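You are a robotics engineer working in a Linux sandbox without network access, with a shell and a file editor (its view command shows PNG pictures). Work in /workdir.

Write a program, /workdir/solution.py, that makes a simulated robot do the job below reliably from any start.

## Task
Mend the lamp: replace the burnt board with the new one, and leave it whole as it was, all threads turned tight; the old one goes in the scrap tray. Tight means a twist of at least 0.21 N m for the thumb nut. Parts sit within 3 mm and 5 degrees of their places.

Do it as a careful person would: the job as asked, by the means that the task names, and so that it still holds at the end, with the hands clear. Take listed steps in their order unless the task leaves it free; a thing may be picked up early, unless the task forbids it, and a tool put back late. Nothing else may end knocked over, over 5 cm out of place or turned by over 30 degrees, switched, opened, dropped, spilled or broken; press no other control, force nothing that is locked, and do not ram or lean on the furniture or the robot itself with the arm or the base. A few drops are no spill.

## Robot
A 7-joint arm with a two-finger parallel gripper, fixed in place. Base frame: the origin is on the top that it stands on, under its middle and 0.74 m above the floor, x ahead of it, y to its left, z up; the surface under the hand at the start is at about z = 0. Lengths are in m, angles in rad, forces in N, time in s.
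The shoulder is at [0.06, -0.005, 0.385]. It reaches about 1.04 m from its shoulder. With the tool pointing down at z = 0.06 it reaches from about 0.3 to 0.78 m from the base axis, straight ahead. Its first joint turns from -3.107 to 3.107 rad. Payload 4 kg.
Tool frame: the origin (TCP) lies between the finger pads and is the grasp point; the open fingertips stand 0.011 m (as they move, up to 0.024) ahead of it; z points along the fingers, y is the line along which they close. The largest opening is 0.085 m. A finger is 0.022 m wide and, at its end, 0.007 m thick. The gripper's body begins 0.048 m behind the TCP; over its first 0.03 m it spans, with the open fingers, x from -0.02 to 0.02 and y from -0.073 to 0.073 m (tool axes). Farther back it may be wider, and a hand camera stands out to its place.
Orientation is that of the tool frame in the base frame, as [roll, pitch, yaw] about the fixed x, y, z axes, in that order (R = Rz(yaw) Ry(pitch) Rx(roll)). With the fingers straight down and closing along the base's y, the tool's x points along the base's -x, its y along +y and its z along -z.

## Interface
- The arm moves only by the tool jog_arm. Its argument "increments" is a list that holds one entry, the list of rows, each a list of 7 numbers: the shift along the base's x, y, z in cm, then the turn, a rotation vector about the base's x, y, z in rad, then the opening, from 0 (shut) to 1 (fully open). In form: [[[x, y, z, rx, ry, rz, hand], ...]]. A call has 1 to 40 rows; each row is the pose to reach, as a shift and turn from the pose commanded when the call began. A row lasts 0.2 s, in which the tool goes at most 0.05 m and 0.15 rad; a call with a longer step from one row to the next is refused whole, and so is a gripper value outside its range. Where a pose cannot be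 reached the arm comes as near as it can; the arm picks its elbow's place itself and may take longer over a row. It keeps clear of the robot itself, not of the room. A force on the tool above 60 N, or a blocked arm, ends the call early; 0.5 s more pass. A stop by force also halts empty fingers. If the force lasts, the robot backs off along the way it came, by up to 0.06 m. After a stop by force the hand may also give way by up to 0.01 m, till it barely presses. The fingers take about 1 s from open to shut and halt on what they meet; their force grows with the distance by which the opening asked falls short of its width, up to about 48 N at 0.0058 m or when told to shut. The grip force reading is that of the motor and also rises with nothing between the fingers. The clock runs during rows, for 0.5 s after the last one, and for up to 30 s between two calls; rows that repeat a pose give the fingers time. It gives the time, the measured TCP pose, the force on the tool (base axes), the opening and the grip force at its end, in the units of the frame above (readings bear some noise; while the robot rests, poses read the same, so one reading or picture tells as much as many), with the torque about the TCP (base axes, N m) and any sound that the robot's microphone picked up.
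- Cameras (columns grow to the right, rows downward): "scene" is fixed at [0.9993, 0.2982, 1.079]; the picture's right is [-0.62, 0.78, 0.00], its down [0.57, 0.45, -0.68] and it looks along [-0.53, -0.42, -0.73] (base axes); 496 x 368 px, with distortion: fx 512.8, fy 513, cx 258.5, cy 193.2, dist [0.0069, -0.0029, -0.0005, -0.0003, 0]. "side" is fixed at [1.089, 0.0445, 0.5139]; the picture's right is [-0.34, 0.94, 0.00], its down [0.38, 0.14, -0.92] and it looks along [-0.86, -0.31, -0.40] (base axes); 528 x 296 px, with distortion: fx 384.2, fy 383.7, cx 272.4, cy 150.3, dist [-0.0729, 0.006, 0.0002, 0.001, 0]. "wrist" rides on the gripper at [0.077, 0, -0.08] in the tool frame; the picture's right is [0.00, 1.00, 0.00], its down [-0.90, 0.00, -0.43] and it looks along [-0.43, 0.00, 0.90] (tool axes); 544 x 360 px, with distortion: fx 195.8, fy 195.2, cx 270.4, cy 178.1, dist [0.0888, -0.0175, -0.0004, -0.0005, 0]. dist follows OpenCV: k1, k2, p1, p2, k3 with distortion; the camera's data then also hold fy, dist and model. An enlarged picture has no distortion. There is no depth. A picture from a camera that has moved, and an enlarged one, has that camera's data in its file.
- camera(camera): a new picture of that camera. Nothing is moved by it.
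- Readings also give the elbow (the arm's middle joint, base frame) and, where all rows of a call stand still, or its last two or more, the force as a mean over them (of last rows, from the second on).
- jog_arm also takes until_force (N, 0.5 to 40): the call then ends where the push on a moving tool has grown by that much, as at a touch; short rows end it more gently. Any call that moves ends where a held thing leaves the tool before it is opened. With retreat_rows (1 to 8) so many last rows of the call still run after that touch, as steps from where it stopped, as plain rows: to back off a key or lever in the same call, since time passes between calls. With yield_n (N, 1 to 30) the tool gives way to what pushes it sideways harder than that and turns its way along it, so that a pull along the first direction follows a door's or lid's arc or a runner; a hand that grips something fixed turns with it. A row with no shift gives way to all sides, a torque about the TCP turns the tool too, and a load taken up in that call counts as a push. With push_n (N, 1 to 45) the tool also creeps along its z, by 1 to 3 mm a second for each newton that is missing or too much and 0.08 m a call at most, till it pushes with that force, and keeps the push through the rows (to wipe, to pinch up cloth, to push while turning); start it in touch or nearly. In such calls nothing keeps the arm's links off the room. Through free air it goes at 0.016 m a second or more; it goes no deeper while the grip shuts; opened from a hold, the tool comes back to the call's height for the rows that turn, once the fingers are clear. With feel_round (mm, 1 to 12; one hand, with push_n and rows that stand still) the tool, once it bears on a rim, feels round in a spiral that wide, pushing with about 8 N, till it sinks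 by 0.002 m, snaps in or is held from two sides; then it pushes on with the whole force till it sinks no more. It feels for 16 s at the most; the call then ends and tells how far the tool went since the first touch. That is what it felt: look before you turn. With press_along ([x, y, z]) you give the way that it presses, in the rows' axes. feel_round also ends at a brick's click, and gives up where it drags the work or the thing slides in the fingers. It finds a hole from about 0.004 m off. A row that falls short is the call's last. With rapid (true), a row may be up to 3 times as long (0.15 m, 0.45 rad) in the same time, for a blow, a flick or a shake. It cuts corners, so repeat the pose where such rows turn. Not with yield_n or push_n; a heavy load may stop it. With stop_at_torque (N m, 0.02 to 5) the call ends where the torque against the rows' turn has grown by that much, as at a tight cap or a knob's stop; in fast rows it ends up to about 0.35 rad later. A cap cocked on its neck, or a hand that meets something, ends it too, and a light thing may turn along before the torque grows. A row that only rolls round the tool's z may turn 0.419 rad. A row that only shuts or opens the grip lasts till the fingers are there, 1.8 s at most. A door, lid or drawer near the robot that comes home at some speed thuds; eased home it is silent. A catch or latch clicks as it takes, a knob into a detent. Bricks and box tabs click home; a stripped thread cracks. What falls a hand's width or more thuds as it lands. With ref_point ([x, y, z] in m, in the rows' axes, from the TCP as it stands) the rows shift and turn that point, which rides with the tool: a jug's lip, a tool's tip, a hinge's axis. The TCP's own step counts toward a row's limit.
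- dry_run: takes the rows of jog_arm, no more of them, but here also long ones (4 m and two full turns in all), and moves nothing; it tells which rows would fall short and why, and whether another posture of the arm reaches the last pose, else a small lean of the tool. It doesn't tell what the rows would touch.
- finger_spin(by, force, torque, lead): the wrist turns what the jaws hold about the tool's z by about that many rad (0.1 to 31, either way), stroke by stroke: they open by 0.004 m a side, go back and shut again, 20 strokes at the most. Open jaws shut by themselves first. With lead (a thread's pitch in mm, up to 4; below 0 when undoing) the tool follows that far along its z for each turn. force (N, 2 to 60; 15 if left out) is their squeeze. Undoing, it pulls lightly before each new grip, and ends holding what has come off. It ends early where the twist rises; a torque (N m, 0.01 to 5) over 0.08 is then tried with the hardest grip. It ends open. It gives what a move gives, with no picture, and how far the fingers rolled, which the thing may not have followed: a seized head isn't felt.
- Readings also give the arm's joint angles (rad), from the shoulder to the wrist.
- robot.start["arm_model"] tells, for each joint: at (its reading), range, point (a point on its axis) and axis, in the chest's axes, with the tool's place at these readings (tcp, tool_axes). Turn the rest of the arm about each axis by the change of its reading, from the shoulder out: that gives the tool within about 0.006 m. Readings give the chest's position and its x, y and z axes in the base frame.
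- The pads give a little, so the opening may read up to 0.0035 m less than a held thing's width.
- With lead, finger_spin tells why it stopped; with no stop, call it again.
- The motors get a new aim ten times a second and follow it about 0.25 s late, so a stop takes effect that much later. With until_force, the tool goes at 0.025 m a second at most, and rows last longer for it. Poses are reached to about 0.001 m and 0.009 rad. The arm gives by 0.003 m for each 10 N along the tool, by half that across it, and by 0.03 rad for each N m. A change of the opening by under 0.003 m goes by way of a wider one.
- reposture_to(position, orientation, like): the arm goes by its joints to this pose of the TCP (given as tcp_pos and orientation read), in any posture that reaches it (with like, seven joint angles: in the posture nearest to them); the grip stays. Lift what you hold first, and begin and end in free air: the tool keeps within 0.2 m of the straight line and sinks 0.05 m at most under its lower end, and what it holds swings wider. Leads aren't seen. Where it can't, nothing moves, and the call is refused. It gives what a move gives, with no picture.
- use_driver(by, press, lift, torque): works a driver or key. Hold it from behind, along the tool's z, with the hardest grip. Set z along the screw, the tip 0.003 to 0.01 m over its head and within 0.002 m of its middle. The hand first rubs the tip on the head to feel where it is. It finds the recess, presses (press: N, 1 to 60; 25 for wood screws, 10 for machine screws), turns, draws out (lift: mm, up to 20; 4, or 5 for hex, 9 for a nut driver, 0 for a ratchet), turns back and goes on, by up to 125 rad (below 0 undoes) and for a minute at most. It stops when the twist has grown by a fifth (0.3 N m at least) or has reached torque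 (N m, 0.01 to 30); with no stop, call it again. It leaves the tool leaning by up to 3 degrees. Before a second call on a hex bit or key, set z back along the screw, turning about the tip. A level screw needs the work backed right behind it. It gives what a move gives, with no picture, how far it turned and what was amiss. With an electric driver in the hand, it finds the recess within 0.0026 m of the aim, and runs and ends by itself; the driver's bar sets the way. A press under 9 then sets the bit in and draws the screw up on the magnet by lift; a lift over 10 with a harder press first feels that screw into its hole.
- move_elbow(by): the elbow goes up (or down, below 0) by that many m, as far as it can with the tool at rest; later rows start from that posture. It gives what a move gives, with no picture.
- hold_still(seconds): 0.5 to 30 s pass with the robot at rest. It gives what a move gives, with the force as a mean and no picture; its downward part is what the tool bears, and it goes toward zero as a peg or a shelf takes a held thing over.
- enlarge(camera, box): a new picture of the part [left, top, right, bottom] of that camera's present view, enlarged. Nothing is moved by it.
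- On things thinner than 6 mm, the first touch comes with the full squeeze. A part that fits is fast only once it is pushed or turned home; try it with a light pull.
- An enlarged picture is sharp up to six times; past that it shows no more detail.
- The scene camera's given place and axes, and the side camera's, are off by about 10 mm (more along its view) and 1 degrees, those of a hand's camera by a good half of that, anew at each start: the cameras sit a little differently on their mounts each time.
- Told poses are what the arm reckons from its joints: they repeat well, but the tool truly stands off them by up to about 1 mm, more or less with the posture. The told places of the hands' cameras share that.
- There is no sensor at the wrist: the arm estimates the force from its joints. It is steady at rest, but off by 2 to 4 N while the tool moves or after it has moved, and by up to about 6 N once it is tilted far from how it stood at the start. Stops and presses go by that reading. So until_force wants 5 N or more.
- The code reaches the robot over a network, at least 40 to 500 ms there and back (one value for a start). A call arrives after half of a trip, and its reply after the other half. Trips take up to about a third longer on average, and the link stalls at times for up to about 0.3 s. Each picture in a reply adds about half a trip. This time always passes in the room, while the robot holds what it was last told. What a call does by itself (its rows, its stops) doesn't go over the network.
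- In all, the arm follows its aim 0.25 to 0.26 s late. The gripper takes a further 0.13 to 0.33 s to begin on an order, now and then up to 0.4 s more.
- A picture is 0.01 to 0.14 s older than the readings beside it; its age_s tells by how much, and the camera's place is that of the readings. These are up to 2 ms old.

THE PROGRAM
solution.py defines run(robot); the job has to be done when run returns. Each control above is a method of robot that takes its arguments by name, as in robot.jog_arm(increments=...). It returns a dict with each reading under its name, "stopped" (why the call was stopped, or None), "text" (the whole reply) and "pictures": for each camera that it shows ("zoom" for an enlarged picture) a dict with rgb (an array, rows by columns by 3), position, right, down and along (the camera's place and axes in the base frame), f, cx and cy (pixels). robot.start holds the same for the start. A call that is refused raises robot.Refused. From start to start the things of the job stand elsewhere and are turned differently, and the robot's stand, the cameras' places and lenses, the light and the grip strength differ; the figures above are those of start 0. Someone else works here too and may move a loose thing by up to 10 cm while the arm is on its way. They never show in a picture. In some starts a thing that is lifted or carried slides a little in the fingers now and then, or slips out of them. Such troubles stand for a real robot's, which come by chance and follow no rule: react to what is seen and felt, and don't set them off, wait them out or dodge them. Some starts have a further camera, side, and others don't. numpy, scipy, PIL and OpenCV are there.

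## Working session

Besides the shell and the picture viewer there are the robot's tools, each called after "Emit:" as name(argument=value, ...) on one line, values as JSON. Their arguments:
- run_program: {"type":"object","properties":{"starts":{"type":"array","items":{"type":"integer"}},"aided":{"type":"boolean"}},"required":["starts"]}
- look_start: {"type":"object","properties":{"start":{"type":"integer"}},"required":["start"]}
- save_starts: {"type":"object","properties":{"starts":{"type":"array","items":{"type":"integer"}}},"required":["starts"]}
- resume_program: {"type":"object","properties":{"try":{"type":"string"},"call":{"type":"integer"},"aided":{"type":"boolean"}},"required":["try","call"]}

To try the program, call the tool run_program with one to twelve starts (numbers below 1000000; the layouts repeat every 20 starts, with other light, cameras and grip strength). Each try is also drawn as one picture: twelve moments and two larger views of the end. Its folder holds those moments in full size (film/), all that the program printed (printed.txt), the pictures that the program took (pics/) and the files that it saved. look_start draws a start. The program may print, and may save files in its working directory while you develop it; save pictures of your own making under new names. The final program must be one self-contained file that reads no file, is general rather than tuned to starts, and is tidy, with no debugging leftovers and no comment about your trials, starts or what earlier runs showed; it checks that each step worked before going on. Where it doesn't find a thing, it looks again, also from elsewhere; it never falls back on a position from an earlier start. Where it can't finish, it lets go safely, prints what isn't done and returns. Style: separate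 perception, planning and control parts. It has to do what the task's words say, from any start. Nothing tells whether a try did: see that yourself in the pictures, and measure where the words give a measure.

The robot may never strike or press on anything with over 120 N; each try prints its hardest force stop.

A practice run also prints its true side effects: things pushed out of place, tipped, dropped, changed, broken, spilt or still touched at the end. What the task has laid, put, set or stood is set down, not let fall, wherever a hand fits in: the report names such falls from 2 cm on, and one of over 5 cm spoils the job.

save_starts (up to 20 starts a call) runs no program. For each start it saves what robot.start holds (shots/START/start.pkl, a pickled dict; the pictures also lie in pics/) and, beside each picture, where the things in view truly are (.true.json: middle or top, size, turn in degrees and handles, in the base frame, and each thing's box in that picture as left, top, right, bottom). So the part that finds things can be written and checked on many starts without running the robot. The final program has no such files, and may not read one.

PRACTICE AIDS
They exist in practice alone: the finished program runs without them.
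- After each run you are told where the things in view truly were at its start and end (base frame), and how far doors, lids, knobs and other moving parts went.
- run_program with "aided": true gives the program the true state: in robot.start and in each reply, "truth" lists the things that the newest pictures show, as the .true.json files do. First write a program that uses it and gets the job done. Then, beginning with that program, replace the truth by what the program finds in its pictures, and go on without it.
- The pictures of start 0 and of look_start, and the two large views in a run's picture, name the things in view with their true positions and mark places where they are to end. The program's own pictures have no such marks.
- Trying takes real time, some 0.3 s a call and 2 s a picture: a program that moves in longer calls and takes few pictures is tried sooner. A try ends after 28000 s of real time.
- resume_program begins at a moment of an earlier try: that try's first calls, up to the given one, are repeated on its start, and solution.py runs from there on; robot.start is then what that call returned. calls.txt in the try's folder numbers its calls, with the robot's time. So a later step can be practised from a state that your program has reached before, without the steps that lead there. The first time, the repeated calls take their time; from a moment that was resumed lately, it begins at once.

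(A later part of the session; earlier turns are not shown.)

```bash
cd /workdir && ls && wc -l src/*
```

```text
__pycache__
bak
bench.py
bench2.py
build.py
dev.py
exp.py
mont.py
pics
runs
shots
solution.py
src
start0
t1.py
t10.py
t11.py
t12.py
t13.py
t14.py
t15.py
t16.py
t17.py
t18.py
t2.py
t3.py
t4.py
t5.py
t6.py
t7.py
t8.py
t9.py
tmp
xlib.py
   138 src/00_head.py
   212 src/10_models.py
   251 src/20_vision.py
   178 src/25_colour.py
   105 src/30_recognise.py
   402 src/40_planning.py
   105 src/50_control.py
   138 src/60_scout.py
   267 src/65_hands.py
   174 src/70_job.py
   101 src/95_dev.py
    34 src/96_dev_scen.py
  2105 total
```

```bash
cd /workdir && cat src/70_job.py
```

```text
# ======================================================================================
# The job
# ======================================================================================

class LampJob:
    """The repair, step by step."""

    def __init__(self, robot):
        self.start, self.man = robot.start, Workman(robot)
        self.plan, self.survey = self.man.plan, []
        self.nuts = [Thing(name, NUT) for name in ("first thumb nut", "second thumb nut")]
        self.covers = [Thing("shield", SHIELD), Thing("window", WINDOW), Thing("reflector", REFLECTOR)]
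        self.burnt, self.new = Thing("burnt board", BURNT_BOARD), Thing("new board", NEW_BOARD)
        self.tray = Thing("scrap tray", TRAY)
        self.plan.things = [*self.covers, *self.nuts, self.burnt, self.new, self.tray]

    def steps(self):
        """The steps as (what is to be done, action). The nuts are tightened in turn, so that the parts stay level."""
        first, second = self.nuts
        yield "find the lamp", self.find_lamp
        yield "find the new board and the scrap tray", self.find_the_rest
        yield "find room for the parts", self.make_room
        for thing in self.nuts + self.covers:
            yield f"take off the {thing.name}", functools.partial(self.take_off, thing)
        yield "put the burnt board in the scrap tray", self.scrap
        for thing in [self.new] + self.covers[::-1]:
            yield f"fit the {thing.name}", functools.partial(self.fit, thing)
        yield f"screw on the {first.name}", functools.partial(self.screw_on, first)
        yield f"screw the {second.name} tight", functools.partial(self.fasten, second)
        yield f"screw the {first.name} tight", functools.partial(self.fasten, first)
        yield f"check that the {second.name} is still tight", functools.partial(self.fasten, second)
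        yield "check that the lamp is whole", self.inspect

    def lamp_hints(self):
        """Where the lamp may be: by the pictures at the start, by new ones, and lastly all round the front."""
        cameras = self.man.cameras
        views = [cameras.wrist_view(picture, self.man.arm.width) if name == "wrist" else View(picture)
                 for name, picture in self.start["pictures"].items()]
        for _ in range(2):
            hints = [hint for view in views for hint in search(SHIELD, [view], SEAT_HEIGHT[SHIELD], count=1)]
            yield from (place[:3, 3] for place, score in sorted(hints, key=lambda hint: -hint[1]) if score > 0.45)
            views = cameras.room()
        yield from (SHOULDER + 0.42 * heading(angle) for angle in (0, 0.6, -0.6))

    def survey_lamp(self, hint):
        """Looks for the lamp from above a hint and then from all round it. Returns what calibrate does, or None."""
        man, arm = self.man, self.man.arm
        arm.reposture(from_polar([azimuth(hint), np.clip(radius(hint), 0.3, 0.6), SAFE_HEIGHT, 0, 0, 0, 0]))
        self.survey = [man.look()]
        for place, score in search(SHIELD, self.survey, SEAT_HEIGHT[SHIELD], count=1):
            if score > 0.5 and examine(SHIELD, place, self.survey, LEVEL).quality > 0.3:
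                centre = place[:3, 3]
                along, out = outward(bearing(place[:3, 0]), centre), azimuth(centre)
                for z, yaw in zip((SAFE_HEIGHT, 0.18, 0.16, 0.18, SAFE_HEIGHT), (out + 1.5, out + 1.5, along, out - 1.5, out - 1.5)):
                    arm.follow([hand_pose((*centre[:2], z), yaw)], 0.2)
                    self.survey.append(man.look())
                return calibrate(self.survey, flat_pose(*centre[:2], 0, along))
        return None

    def find_lamp(self):
        """Finds the lamp, and calibrates the wrist camera and maps the bench from views round it."""
        man, arm = self.man, self.man.arm
        arm.shift(Z * max(SAFE_HEIGHT + 0.02 - arm.tool[2, 3], 0), 0.15)
        result = next((found for found in map(self.survey_lamp, self.lamp_hints()) if found and found[2] > SURE), None)
        if result is None:
            raise GiveUp("the lamp is nowhere to be seen")
        self.plan.lamp, man.cameras.mount_error, _ = result
        man.cameras.tone = np.median([view.tone for view in self.survey], axis=0)
        for view in self.survey:
            view.pose = view.told @ man.cameras.mount_error
            self.plan.terrain.carve(view)
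        self.plan.terrain.explain(apply(self.plan.lamp, np.concatenate(BASE_SOLIDS)))
        for thing, x in zip([*self.covers, self.burnt, self.new, *self.nuts], (0, 0, 0, 0, 0, STUD_X, -STUD_X)):
            thing.seat = self.plan.lamp @ pose((x, 0, SEAT_HEIGHT[thing.shape]))
            if thing is not self.new:
                thing.pose, thing.lost = thing.seat, False

    def find_the_rest(self):
        """Finds the tray and the new board before anything is taken apart."""
        for thing in (self.tray, self.new):
            allowed = self.plan.elsewhere(thing, self.plan.lamp[:3, 3], 0.8)
            for sighting in self.man.sightings(thing, self.survey, allowed)[:1]:
                if sighting.quality > 0.3:
                    thing.pose, thing.lost = sighting.pose, False
            self.persist(functools.partial(self.man.locate, thing))

    def make_room(self):
        """Sets a parking spot aside for each part, mapping more of the bench till there is one for all."""
        for station in apply(self.plan.lamp, [(x, y, 0) for x in (-0.25, 0.25) for y in (-0.15, 0.15)]):
            if self.plan.reserve_spots(self.covers + self.nuts):
                return
            for swing in (-1.2, 1.2):
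                with contextlib.suppress(Trouble):
                    self.man.look_at(station, azimuth(station) + swing, 0.25)
        if not self.plan.reserve_spots(self.covers + self.nuts):
            raise GiveUp("there is no room to lay the parts down")

    def persist(self, action):
        """Runs an action, and again after a trouble."""
        for _ in range(3):
            try:
                return action()
            except Trouble as trouble:
                print(f"Trying again: {trouble}.")
                self.man.recover()
        return action()

    def take_off(self, thing):
        self.man.bring(thing, lambda: self.plan.parking_goals(thing), lambda: thing.pose[2, 3] < 0.04)
        thing.spot = None

    def scrap(self):
        def in_tray():
            corners = apply(inverse(self.tray.pose), self.burnt.solids()[0])
            return np.all(np.abs(corners[:, :2]) < TRAY.half[:2]) and corners[:, 2].mean() < TRAY.half[2]

        for _ in range(3):
            self.persist(functools.partial(self.man.locate, self.tray))
            if in_tray():
                return
            self.man.bring(self.burnt, lambda: self.plan.tray_goals(self.burnt, self.tray), in_tray)
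        raise GiveUp("the burnt board does not stay in the tray")

    def fit(self, thing):
        self.man.bring(thing, lambda: self.plan.seat_goals(thing), thing.seated, limit=0.4)

    def screw_on(self, nut):
        def action():
            self.fit(nut)
            self.man.run_down(nut, THREAD_TURNS - 1.2)

        self.persist(action)

    def fasten(self, nut):
        def home():
            return nut.seated() and nut.pose[2, 3] < nut.seat[2, 3] + 2.5 * MM

        def action():
            self.fit(nut)
            twist = self.man.tighten(nut, home())
            self.man.locate(nut)
            if not home():
                raise Trouble(f"the {nut.name} stands proud")
            print(f"The {nut.name} stands a twist of {twist:.2f} N m.")

        self.persist(action)

    def inspect(self):
        shield = self.covers[0]
        self.persist(functools.partial(self.man.locate, shield))
        if not shield.seated():
            raise GiveUp("the shield does not sit right")

    def withdraw(self):
        """Leaves the hand empty and clear of everything."""
        arm = self.man.arm
        if self.man.held or arm.clamped():
            self.man.recover()
        with contextlib.suppress(Trouble):
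            arm.shift(Z * max(0.28 - arm.tool[2, 3], 0), 0.1)


def run(robot):
    job = LampJob(robot)
    steps = list(job.steps())
    for number, (_, action) in enumerate(steps):
        try:
            action()
        except (Trouble, GiveUp) as reason:
            job.withdraw()
            print(f"Stopped, because {reason}. Not done: {'; '.join(name for name, _ in steps[number:])}.")
            return
    job.withdraw()
    print("The lamp is mended and the burnt board is in the scrap tray.")
```

```bash
cd /workdir && cat src/60_scout.py src/65_hands.py
```

```text
# ======================================================================================
# Skills: getting about and finding things
# ======================================================================================

class Scout:
    """Moves the hand over the bench and finds things on it."""

    def __init__(self, robot):
        self.arm, self.cameras, self.plan = Arm(robot), Cameras(robot), Planner()
        self.held, self.grip = None, None

    def travel(self, goal):
        """Goes to a tool pose: up as far as needed, round, and down."""
        arm, body = self.arm, hand_points(round(self.arm.width, 3))
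        if self.held:
            body = np.concatenate([body, apply(self.grip, self.held.shape.body)])
        if arm.error(goal) > 0.01:
            route = self.plan.route(arm.tool, goal, body, self.held)
            arm.follow(route[:1] + route + route[-1:], 0.14 if self.held else 0.2)
        arm.follow([goal], 0.1)

    def go(self, goal):
        """Travels to a tool pose; with an empty hand, a posture that has strayed is first set right."""
        if not self.held and self.arm.askew():
            above = overhead(self.arm.tool)
            with contextlib.suppress(Trouble):
                self.travel(above)
            with contextlib.suppress(Trouble):
                if self.arm.tool[2, 3] > SAFE_HEIGHT - 0.03:
                    self.arm.reposture(above)
        self.travel(goal)

    def look(self):
        """A wrist picture; with an empty hand it also adds to the map."""
        view = self.cameras.wrist(self.arm.width)
        if not self.held and self.plan.lamp is not None:
            self.plan.terrain.carve(view)
        return view

    def look_at(self, target, yaw, away):
        """Goes to look at a point, coming nearer as the map shows room for it."""
        self.arm.set_opening(FULL_OPENING)
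        view = None
        for _ in range(4):
            goal = self.plan.viewpoint(target, yaw, away)
            if view is not None and distance(goal, pose(target)) > distance(self.arm.tool, pose(target)) - 0.02:
                break
            self.go(goal)
            view = self.look()
        return view

    def detail(self, shape, centre, view):
        """The view itself, or a close-up round a point for a small thing."""
        return self.cameras.close_up(shape.corners + centre, self.arm.width) if shape.round else view

    def confirm(self, thing, views):
        """Looks for a thing just where it should be."""
        if not thing.handled:
            return examine(thing.shape, thing.pose, views, LEVEL)
        level = thing.pose[2, 2] > np.cos(0.2 * DEG) or rests_on_bench(thing.shape, thing.pose)
        return confirm(thing.shape, thing.pose, views, level and not (thing.shape.round and thing.seated()))

    def accept(self, thing, sighting):
        """Takes a sighting as the thing's pose, keeping its ends as they were."""
        place = sighting.pose
        if thing.shape.reversible and place[2, 2] < 0:
            place = place @ pose(rotation=UPSIDE_DOWN)
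        if thing.pose is not None and place[:3, 0] @ thing.pose[:3, 0] < 0:
            place = place @ pose(rotation=turn(Z * np.pi))
        thing.pose, thing.lost = place, False
        if rests_on_bench(thing.shape, place):
            self.plan.terrain.explain(apply(place, thing.shape.corners))

    def sightings(self, thing, views, allowed):
        """Where the views suggest that a thing lies, the likeliest first."""
        def possible(found):
            return [sighting for sighting in found if self.plan.could_rest(thing, sighting.pose)]

        lamp = self.plan.lamp_solids(thing)
        found = possible(find_flat(thing.shape, [view.without(lamp) for view in views], allowed))
        if thing.handled and not any(sighting.quality > 0.85 for sighting in found):
            found += possible(find_propped(thing.shape, views, allowed))
        if thing.seat is not None:
            found.append(examine(thing.shape, thing.seat, views, FREE))
        overturned = 1.0 if thing.handled else 0.65
        return sorted(found, key=lambda sighting: -sighting.quality * (1 if sighting.pose[2, 2] > 0.7 else overturned))

    def study(self, thing, target, close):
        """Looks at a place from three sides, widely or from close by, and returns the sightings of a thing."""
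        views, away = [], 0.11 if close and thing.shape is not TRAY else 0.22
        for swing in np.array([1.2, 0, -1.2]) * (1 if polar(self.arm.tool)[3] > 0 else -1):
            with contextlib.suppress(Trouble):
                view = self.look_at(target, azimuth(target) + swing, away)
                views.append(self.detail(thing.shape, target, view) if close else view)
        return self.sightings(thing, views, self.plan.elsewhere(thing, target, 0.1 if close else 0.6)) if views else []

    def stations(self, thing):
        """Places to search round: where the thing was, where the fixed cameras point, and all along the bench."""
        if thing.pose is not None:
            yield thing.pose[:3, 3] * (1, 1, 0)
        allowed = self.plan.elsewhere(thing, self.plan.lamp[:3, 3], 0.8, mapped=False)
        hints = [hint for view in self.cameras.room() for hint in search(thing.shape, [view], allowed=allowed, count=1)]
        yield from (place[:3, 3] for place, score in sorted(hints, key=lambda hint: -hint[1]) if score > 0.45)
        yield from apply(self.plan.lamp, [(x, 0, 0) for x in (0, -0.3, 0.3)])

    def hunt(self, thing):
        """Searches for a thing, and follows up the best leads from close by."""
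        runner_up = Sighting(None, 0.0)
        for station in self.stations(thing):
            visited = []
            for lead in self.study(thing, station, close=False):
                if lead.quality > 0.2 and len(visited) < 3 and all(distance(lead.pose, p) > 0.04 for p in visited):
                    visited.append(lead.pose)
                    for sighting in self.study(thing, lead.pose[:3, 3], close=True)[:1]:
                        if sighting.quality > SURE:
                            return self.accept(thing, sighting)
                        runner_up = max(runner_up, sighting, key=lambda s: s.quality)
        if runner_up.quality < LIKELY:
            raise GiveUp(f"the {thing.name} is nowhere to be seen")
        self.accept(thing, runner_up)

    def locate(self, thing):
        """Measures a thing from close by, searching for it if it is not where it should be.

        A second view is added unless the first one clearly shows it at the height expected.
        """
        if not thing.lost:
            centre, views = thing.pose[:3, 3], []
            yaw = outward(bearing(self.plan.lamp[:3, 0] if thing.shape.round else thing.pose[:3, 0]), centre)
            for swing in (0, -0.9 if wrap(yaw - azimuth(centre)) > 0 else 0.9):
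                view = self.look_at(centre, yaw + swing, 0.16 if thing.shape is TRAY else 0.1)
                views.append(self.detail(thing.shape, centre, view))
                sighting = self.confirm(thing, views)
                if sighting.quality > SURE and (swing or abs(sighting.pose[2, 3] - centre[2]) < 1.5 * MM):
                    return self.accept(thing, sighting)
        self.hunt(thing)


# ======================================================================================
# Skills: taking, laying down and screwing
# ======================================================================================

class Workman(Scout):
    """Takes, carries, lays down and screws things, and checks each of these steps."""

    STROKE = 1.85

    def approach(self, thing, tool, opening):
        """Brings the open fingers round a thing, after a last look at it from just above."""
        arm, before = self.arm, lying(thing)[0]
        arm.set_opening(opening)
        self.go(shifted(tool, 0.035 * way_out(tool)))
        sighting = self.confirm(thing, [self.detail(thing.shape, thing.pose[:3, 3], self.look())])
        if sighting.quality < LIKELY:
            raise Trouble(f"the {thing.name} is no longer where it was")
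        self.accept(thing, sighting)
        if not thing.handled and thing.seated() and not thing.shape.face:
            thing.seat = flat_pose(*thing.pose[:2, 3], thing.seat[2, 3], bearing(thing.pose[:3, 0]))
        thing.handled, after = True, lying(thing)[0]
        swing = wrap(2 * (bearing(after[:3, 0]) - bearing(before[:3, 0]))) / 2
        tool = shifted(turned(tool, Z * swing, before[:3, 3]), (after[:3, 3] - before[:3, 3]) * (1, 1, 0))
        arm.settle(shifted(tool, 0.03 * way_out(tool)), 1 * MM)
        if arm.follow([shifted(tool, 1 * MM * way_out(tool))], 0.025, until_force=9):
            raise Trouble(f"the fingers met something beside the {thing.name}")
        arm.settle(tool, 0.6 * MM)

    def close_on(self, thing):
        self.arm.set_opening(0.0)
        if abs(self.arm.width - lying(thing)[1] + 1 * MM) > 5 * MM:
            raise Trouble(f"the fingers did not close on the {thing.name}")

    def hold(self, thing):
        self.held, self.grip = thing, inverse(self.arm.tool) @ thing.pose
        self.grip[1, 3] = 0

    def held_pose(self):
        return self.arm.tool @ self.grip

    def take(self, thing, tool, opening):
        """Grips a thing and lifts it free."""
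        self.approach(thing, tool, opening)
        if thing.shape.round and thing.seated():
            self.unscrew(thing)
        else:
            self.close_on(thing)
            self.hold(thing)
        bottom = apply(self.held_pose(), thing.shape.corners)[:, 2].min()
        on_studs = bottom > PIN_TOP
        if self.arm.feel(Z * (max(STUD_TOP + 6 * MM - bottom, 4 * MM) if on_studs else 0.014), 16):
            raise Trouble(f"the {thing.name} is caught")
        self.check_grip()

    def check_grip(self):
        """Measures where the held thing sits in the fingers. Returns whether it could be seen."""
        thing, tool = self.held, self.arm.tool
        thing.pose = self.held_pose()
        if not self.arm.clamped():
            raise Trouble(f"the {thing.name} is gone from the fingers")
        sighting = find_in_hand(thing.shape, thing.pose, self.detail(thing.shape, thing.pose[:3, 3], self.look()), tool)
        if sighting.quality > LIKELY:
            thing.pose, self.grip = sighting.pose, inverse(tool) @ sighting.pose
        return sighting.quality > LIKELY

    def let_go(self, place):
        """Opens the fingers and draws them out, leaving the held thing at this place."""
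        self.arm.set_opening(min(self.arm.width + 0.013, FULL_OPENING))
        self.held.pose, self.held = place, None
        self.arm.shift(0.035 * way_out(self.arm.tool))

    def height_over(self, goal):
        return self.held_pose()[2, 3] - goal[2, 3]

    def lay(self, goals):
        """Carries the held thing to the best of the goals and sets it down there."""
        thing = self.held
        goal = self.plan.laying(thing, self.grip, goals, self.plan.surface(thing))[1]
        if goal is None:
            raise Trouble(f"the {thing.name} cannot be set down as it is held")
        if distance(goal, thing.seat) < 1 * MM:
            return self.insert(goal)
        self.go(shifted(goal, 0.014 * Z) @ inverse(self.grip))
        self.check_grip()
        self.arm.settle(shifted(goal, 0.012 * Z) @ inverse(self.grip), 2.5 * MM)
        if not self.arm.feel(-0.022 * Z) or self.height_over(goal) > 8 * MM:
            self.plan.terrain.block(apply(goal, thing.shape.corners), 0.02)
            raise Trouble(f"the {thing.name} did not come down where it should")
        self.let_go(goal)
        thing.lost = goal[2, 2] < np.cos(3 * DEG)

    def insert(self, seat):
        """Threads the held part onto its studs or pins, and lowers it into its seat."""
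        arm, thing = self.arm, self.held
        hover = (PIN_TOP if thing.shape.face else STUD_TOP) + 6 * MM + thing.shape.half[2] - seat[2, 3]
        stop = THREAD_TURNS * THREAD_PITCH if thing.shape.round else 0

        def lowered(force):
            if self.height_over(seat) > stop + 2 * MM:
                arm.feel(-Z * (self.height_over(seat) - stop + 3 * MM), force)
            return self.height_over(seat) <= stop + 2 * MM

        for attempt in range(4):
            self.go(shifted(seat, Z * hover) @ inverse(self.grip))
            if not self.check_grip() and attempt:
                break
            arm.settle(shifted(seat, Z * hover) @ inverse(self.grip))
            if not lowered(6):
                arm.feel_round(3 * MM)
            if lowered(8):
                return self.let_go(shifted(seat, Z * stop))
            if arm.feel(Z * (hover - self.height_over(seat)), 12):
                return self.let_go(self.held_pose())
        raise Trouble(f"the {thing.name} does not go into its seat")

    def recover(self):
        """Leaves the hand empty and clear after a step that went wrong."""
        arm, thing = self.arm, self.held
        with contextlib.suppress(Trouble):
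            if thing and arm.clamped() and not arm.feel(0.02 * Z, 16):
                self.lay(self.plan.parking_goals(thing, [attitude_of(thing)]))
        if self.held:
            with contextlib.suppress(Trouble):
                if arm.clamped():
                    arm.feel(-Z * arm.tool[2, 3])
            thing.pose, thing.lost, self.held = self.held_pose(), True, None
        with contextlib.suppress(Trouble):
            if arm.clamped():
                arm.set_opening(min(arm.width + 0.013, FULL_OPENING))
            arm.shift(0.05 * way_out(arm.tool), 0.05)

    def nudge(self, thing):
        """Slides a thing with shut fingers to where it is easier to take."""
        push = self.plan.nudge(thing)
        if push is None:
            thing.lost = True
            raise Trouble(f"the {thing.name} lies where the hand cannot get at it")
        start, end, outcome = push
        self.arm.set_opening(0.0)
        self.go(shifted(start, 0.03 * Z))
        if not self.arm.follow([start], 0.025, until_force=9):
            self.arm.follow([end], 0.025, until_force=20)
            self.arm.shift(-3 * MM * unit(end[:3, 3] - start[:3, 3]))
            thing.pose, thing.lost = outcome, True
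        self.arm.shift(0.04 * Z)

    def turn_over(self, thing, tool, opening):
        """Takes a bar that lies on its face by one end and lays it down upright."""
        self.take(thing, tool, opening)
        plan = self.plan.somersault(thing, self.grip)
        if plan is None:
            raise Trouble(f"there is no room to turn the {thing.name} over")
        poses, goal = plan
        self.go(shifted(poses[0], 0.012 * Z))
        self.arm.feel(-0.02 * Z)
        self.arm.follow(poses[1:], 0.025, until_force=30)
        self.let_go(goal)
        thing.lost = True

    def advance(self, thing, goals, limit):
        """Moves a thing to one of the goals, or else makes that easier for the next time."""
        def carry(targets, most=np.inf):
            grasp = targets and self.plan.taking(thing, targets, most)
            if grasp:
                self.take(thing, *grasp)
                self.lay(targets)
            return bool(grasp)

        if not carry(goals, limit):
            grasp = thing.on_its_face() and self.plan.end_grasp(thing, self.plan.surface(thing))
            if grasp:
                self.turn_over(thing, *grasp)
            elif not any(map(carry, self.plan.staging_goals(thing))):
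                self.nudge(thing)

    def bring(self, thing, goals, arrived, limit=np.inf):
        """Moves a thing to one of goals() till it is seen to have arrived(); limit caps the cost of the last grasp."""
        for _ in range(12):
            try:
                self.locate(thing)
                if arrived():
                    return
                self.advance(thing, goals(), limit)
            except Trouble as trouble:
                print(f"Trying again: {trouble}.")
                self.recover()
        raise GiveUp(f"the {thing.name} could not be put where it belongs")

    def regrip(self, nut, swing):
        """Lets go of a nut on its stud and takes it again, the hand swung that far from outward.

        Returns the moment that the open hand read, as the zero for a measurement.
        """
        arm, centre = self.arm, nut.pose[:3, 3]
        height = TIP_GAP + 0.5 * MM - nut.shape.half[2] + fingertip_reach(nut.shape.size[0])
        arm.set_opening(0.037)
        arm.roll(swing - polar(arm.tool)[3], step=0.4)
        arm.settle(hand_pose(centre + Z * height, azimuth(centre) + swing), 0.8 * MM)
        zero = arm.moment[2]
        self.close_on(nut)
        return zero

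    def stroke(self, nut, way, **options):
        """Turns a nut by one stroke, up (way 1) or down (-1) its thread. Returns whether a stop ended it."""
        self.regrip(nut, -way * self.STROKE)
        before, room = polar(self.arm.tool)[3], min(nut.seat[2, 3] - nut.pose[2, 3], 0)
        stopped = self.arm.roll(2 * way * self.STROKE, max(way * self.STROKE / np.pi * THREAD_PITCH, room), **options)
        nut.pose = shifted(nut.pose, Z * max((polar(self.arm.tool)[3] - before) / (2 * np.pi) * THREAD_PITCH, room))
        return stopped

    def unscrew(self, nut):
        """Turns a nut till a light pull finds it free, and ends holding it."""
        for _ in range(3 * THREAD_TURNS):
            self.stroke(nut, 1)
            if nut.pose[2, 3] - nut.seat[2, 3] > (THREAD_TURNS - 0.8) * THREAD_PITCH:
                self.hold(nut)
                if not self.arm.feel(7 * MM * Z):
                    return
                self.held = None
                self.arm.settle(nut.pose @ inverse(self.grip), 1.5 * MM)
        raise Trouble(f"the {nut.name} does not come off")

    def reach_for(self, nut):
        grasp = self.plan.taking(nut, [(0, nut.pose)])
        if grasp is None:
            raise Trouble(f"there is no room round the {nut.name}")
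        self.approach(nut, *grasp)

    def leave_nut(self):
        self.arm.set_opening(0.04)
        self.arm.shift(0.035 * Z)

    def run_down(self, nut, turns):
        """Turns a nut part of the way down its thread."""
        self.reach_for(nut)
        last_stroke_from = max(nut.pose[2, 3] - turns * THREAD_PITCH, nut.seat[2, 3]) + self.STROKE / np.pi * THREAD_PITCH
        for _ in range(2 * THREAD_TURNS):
            if nut.pose[2, 3] > last_stroke_from:
                self.stroke(nut, -1, step=0.25, stop_at_torque=1.5 * TIGHT_TORQUE)
        self.leave_nut()

    def strain(self, nut, wanted):
        """Turns a nut on in small steps till it stands the wanted twist. Returns the last twist measured."""
        zero, twist = self.regrip(nut, 0.3), 0.0
        for _ in range(14):
            twist = self.arm.strain(-0.04) - zero
            if twist >= wanted:
                break
        return twist

    def tighten(self, nut, nearly_home):
        """Screws a nut down and returns the twist that it stood."""
        self.reach_for(nut)
        wanted = 1.8 * TIGHT_TORQUE
        for _ in range(3 * THREAD_TURNS):
            if nearly_home:
                twist = self.strain(nut, wanted)
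                if twist >= wanted:
                    self.leave_nut()
                    return twist
                if twist > 0.5 * TIGHT_TORQUE:
                    wanted = max(0.9 * wanted, 1.3 * TIGHT_TORQUE)
            stopped = self.stroke(nut, -1, step=0.25, stop_at_torque=1.5 * TIGHT_TORQUE)
            nearly_home = stopped or nut.pose[2, 3] < nut.seat[2, 3] + 0.01 * MM
        raise Trouble(f"the {nut.name} does not come tight")
```

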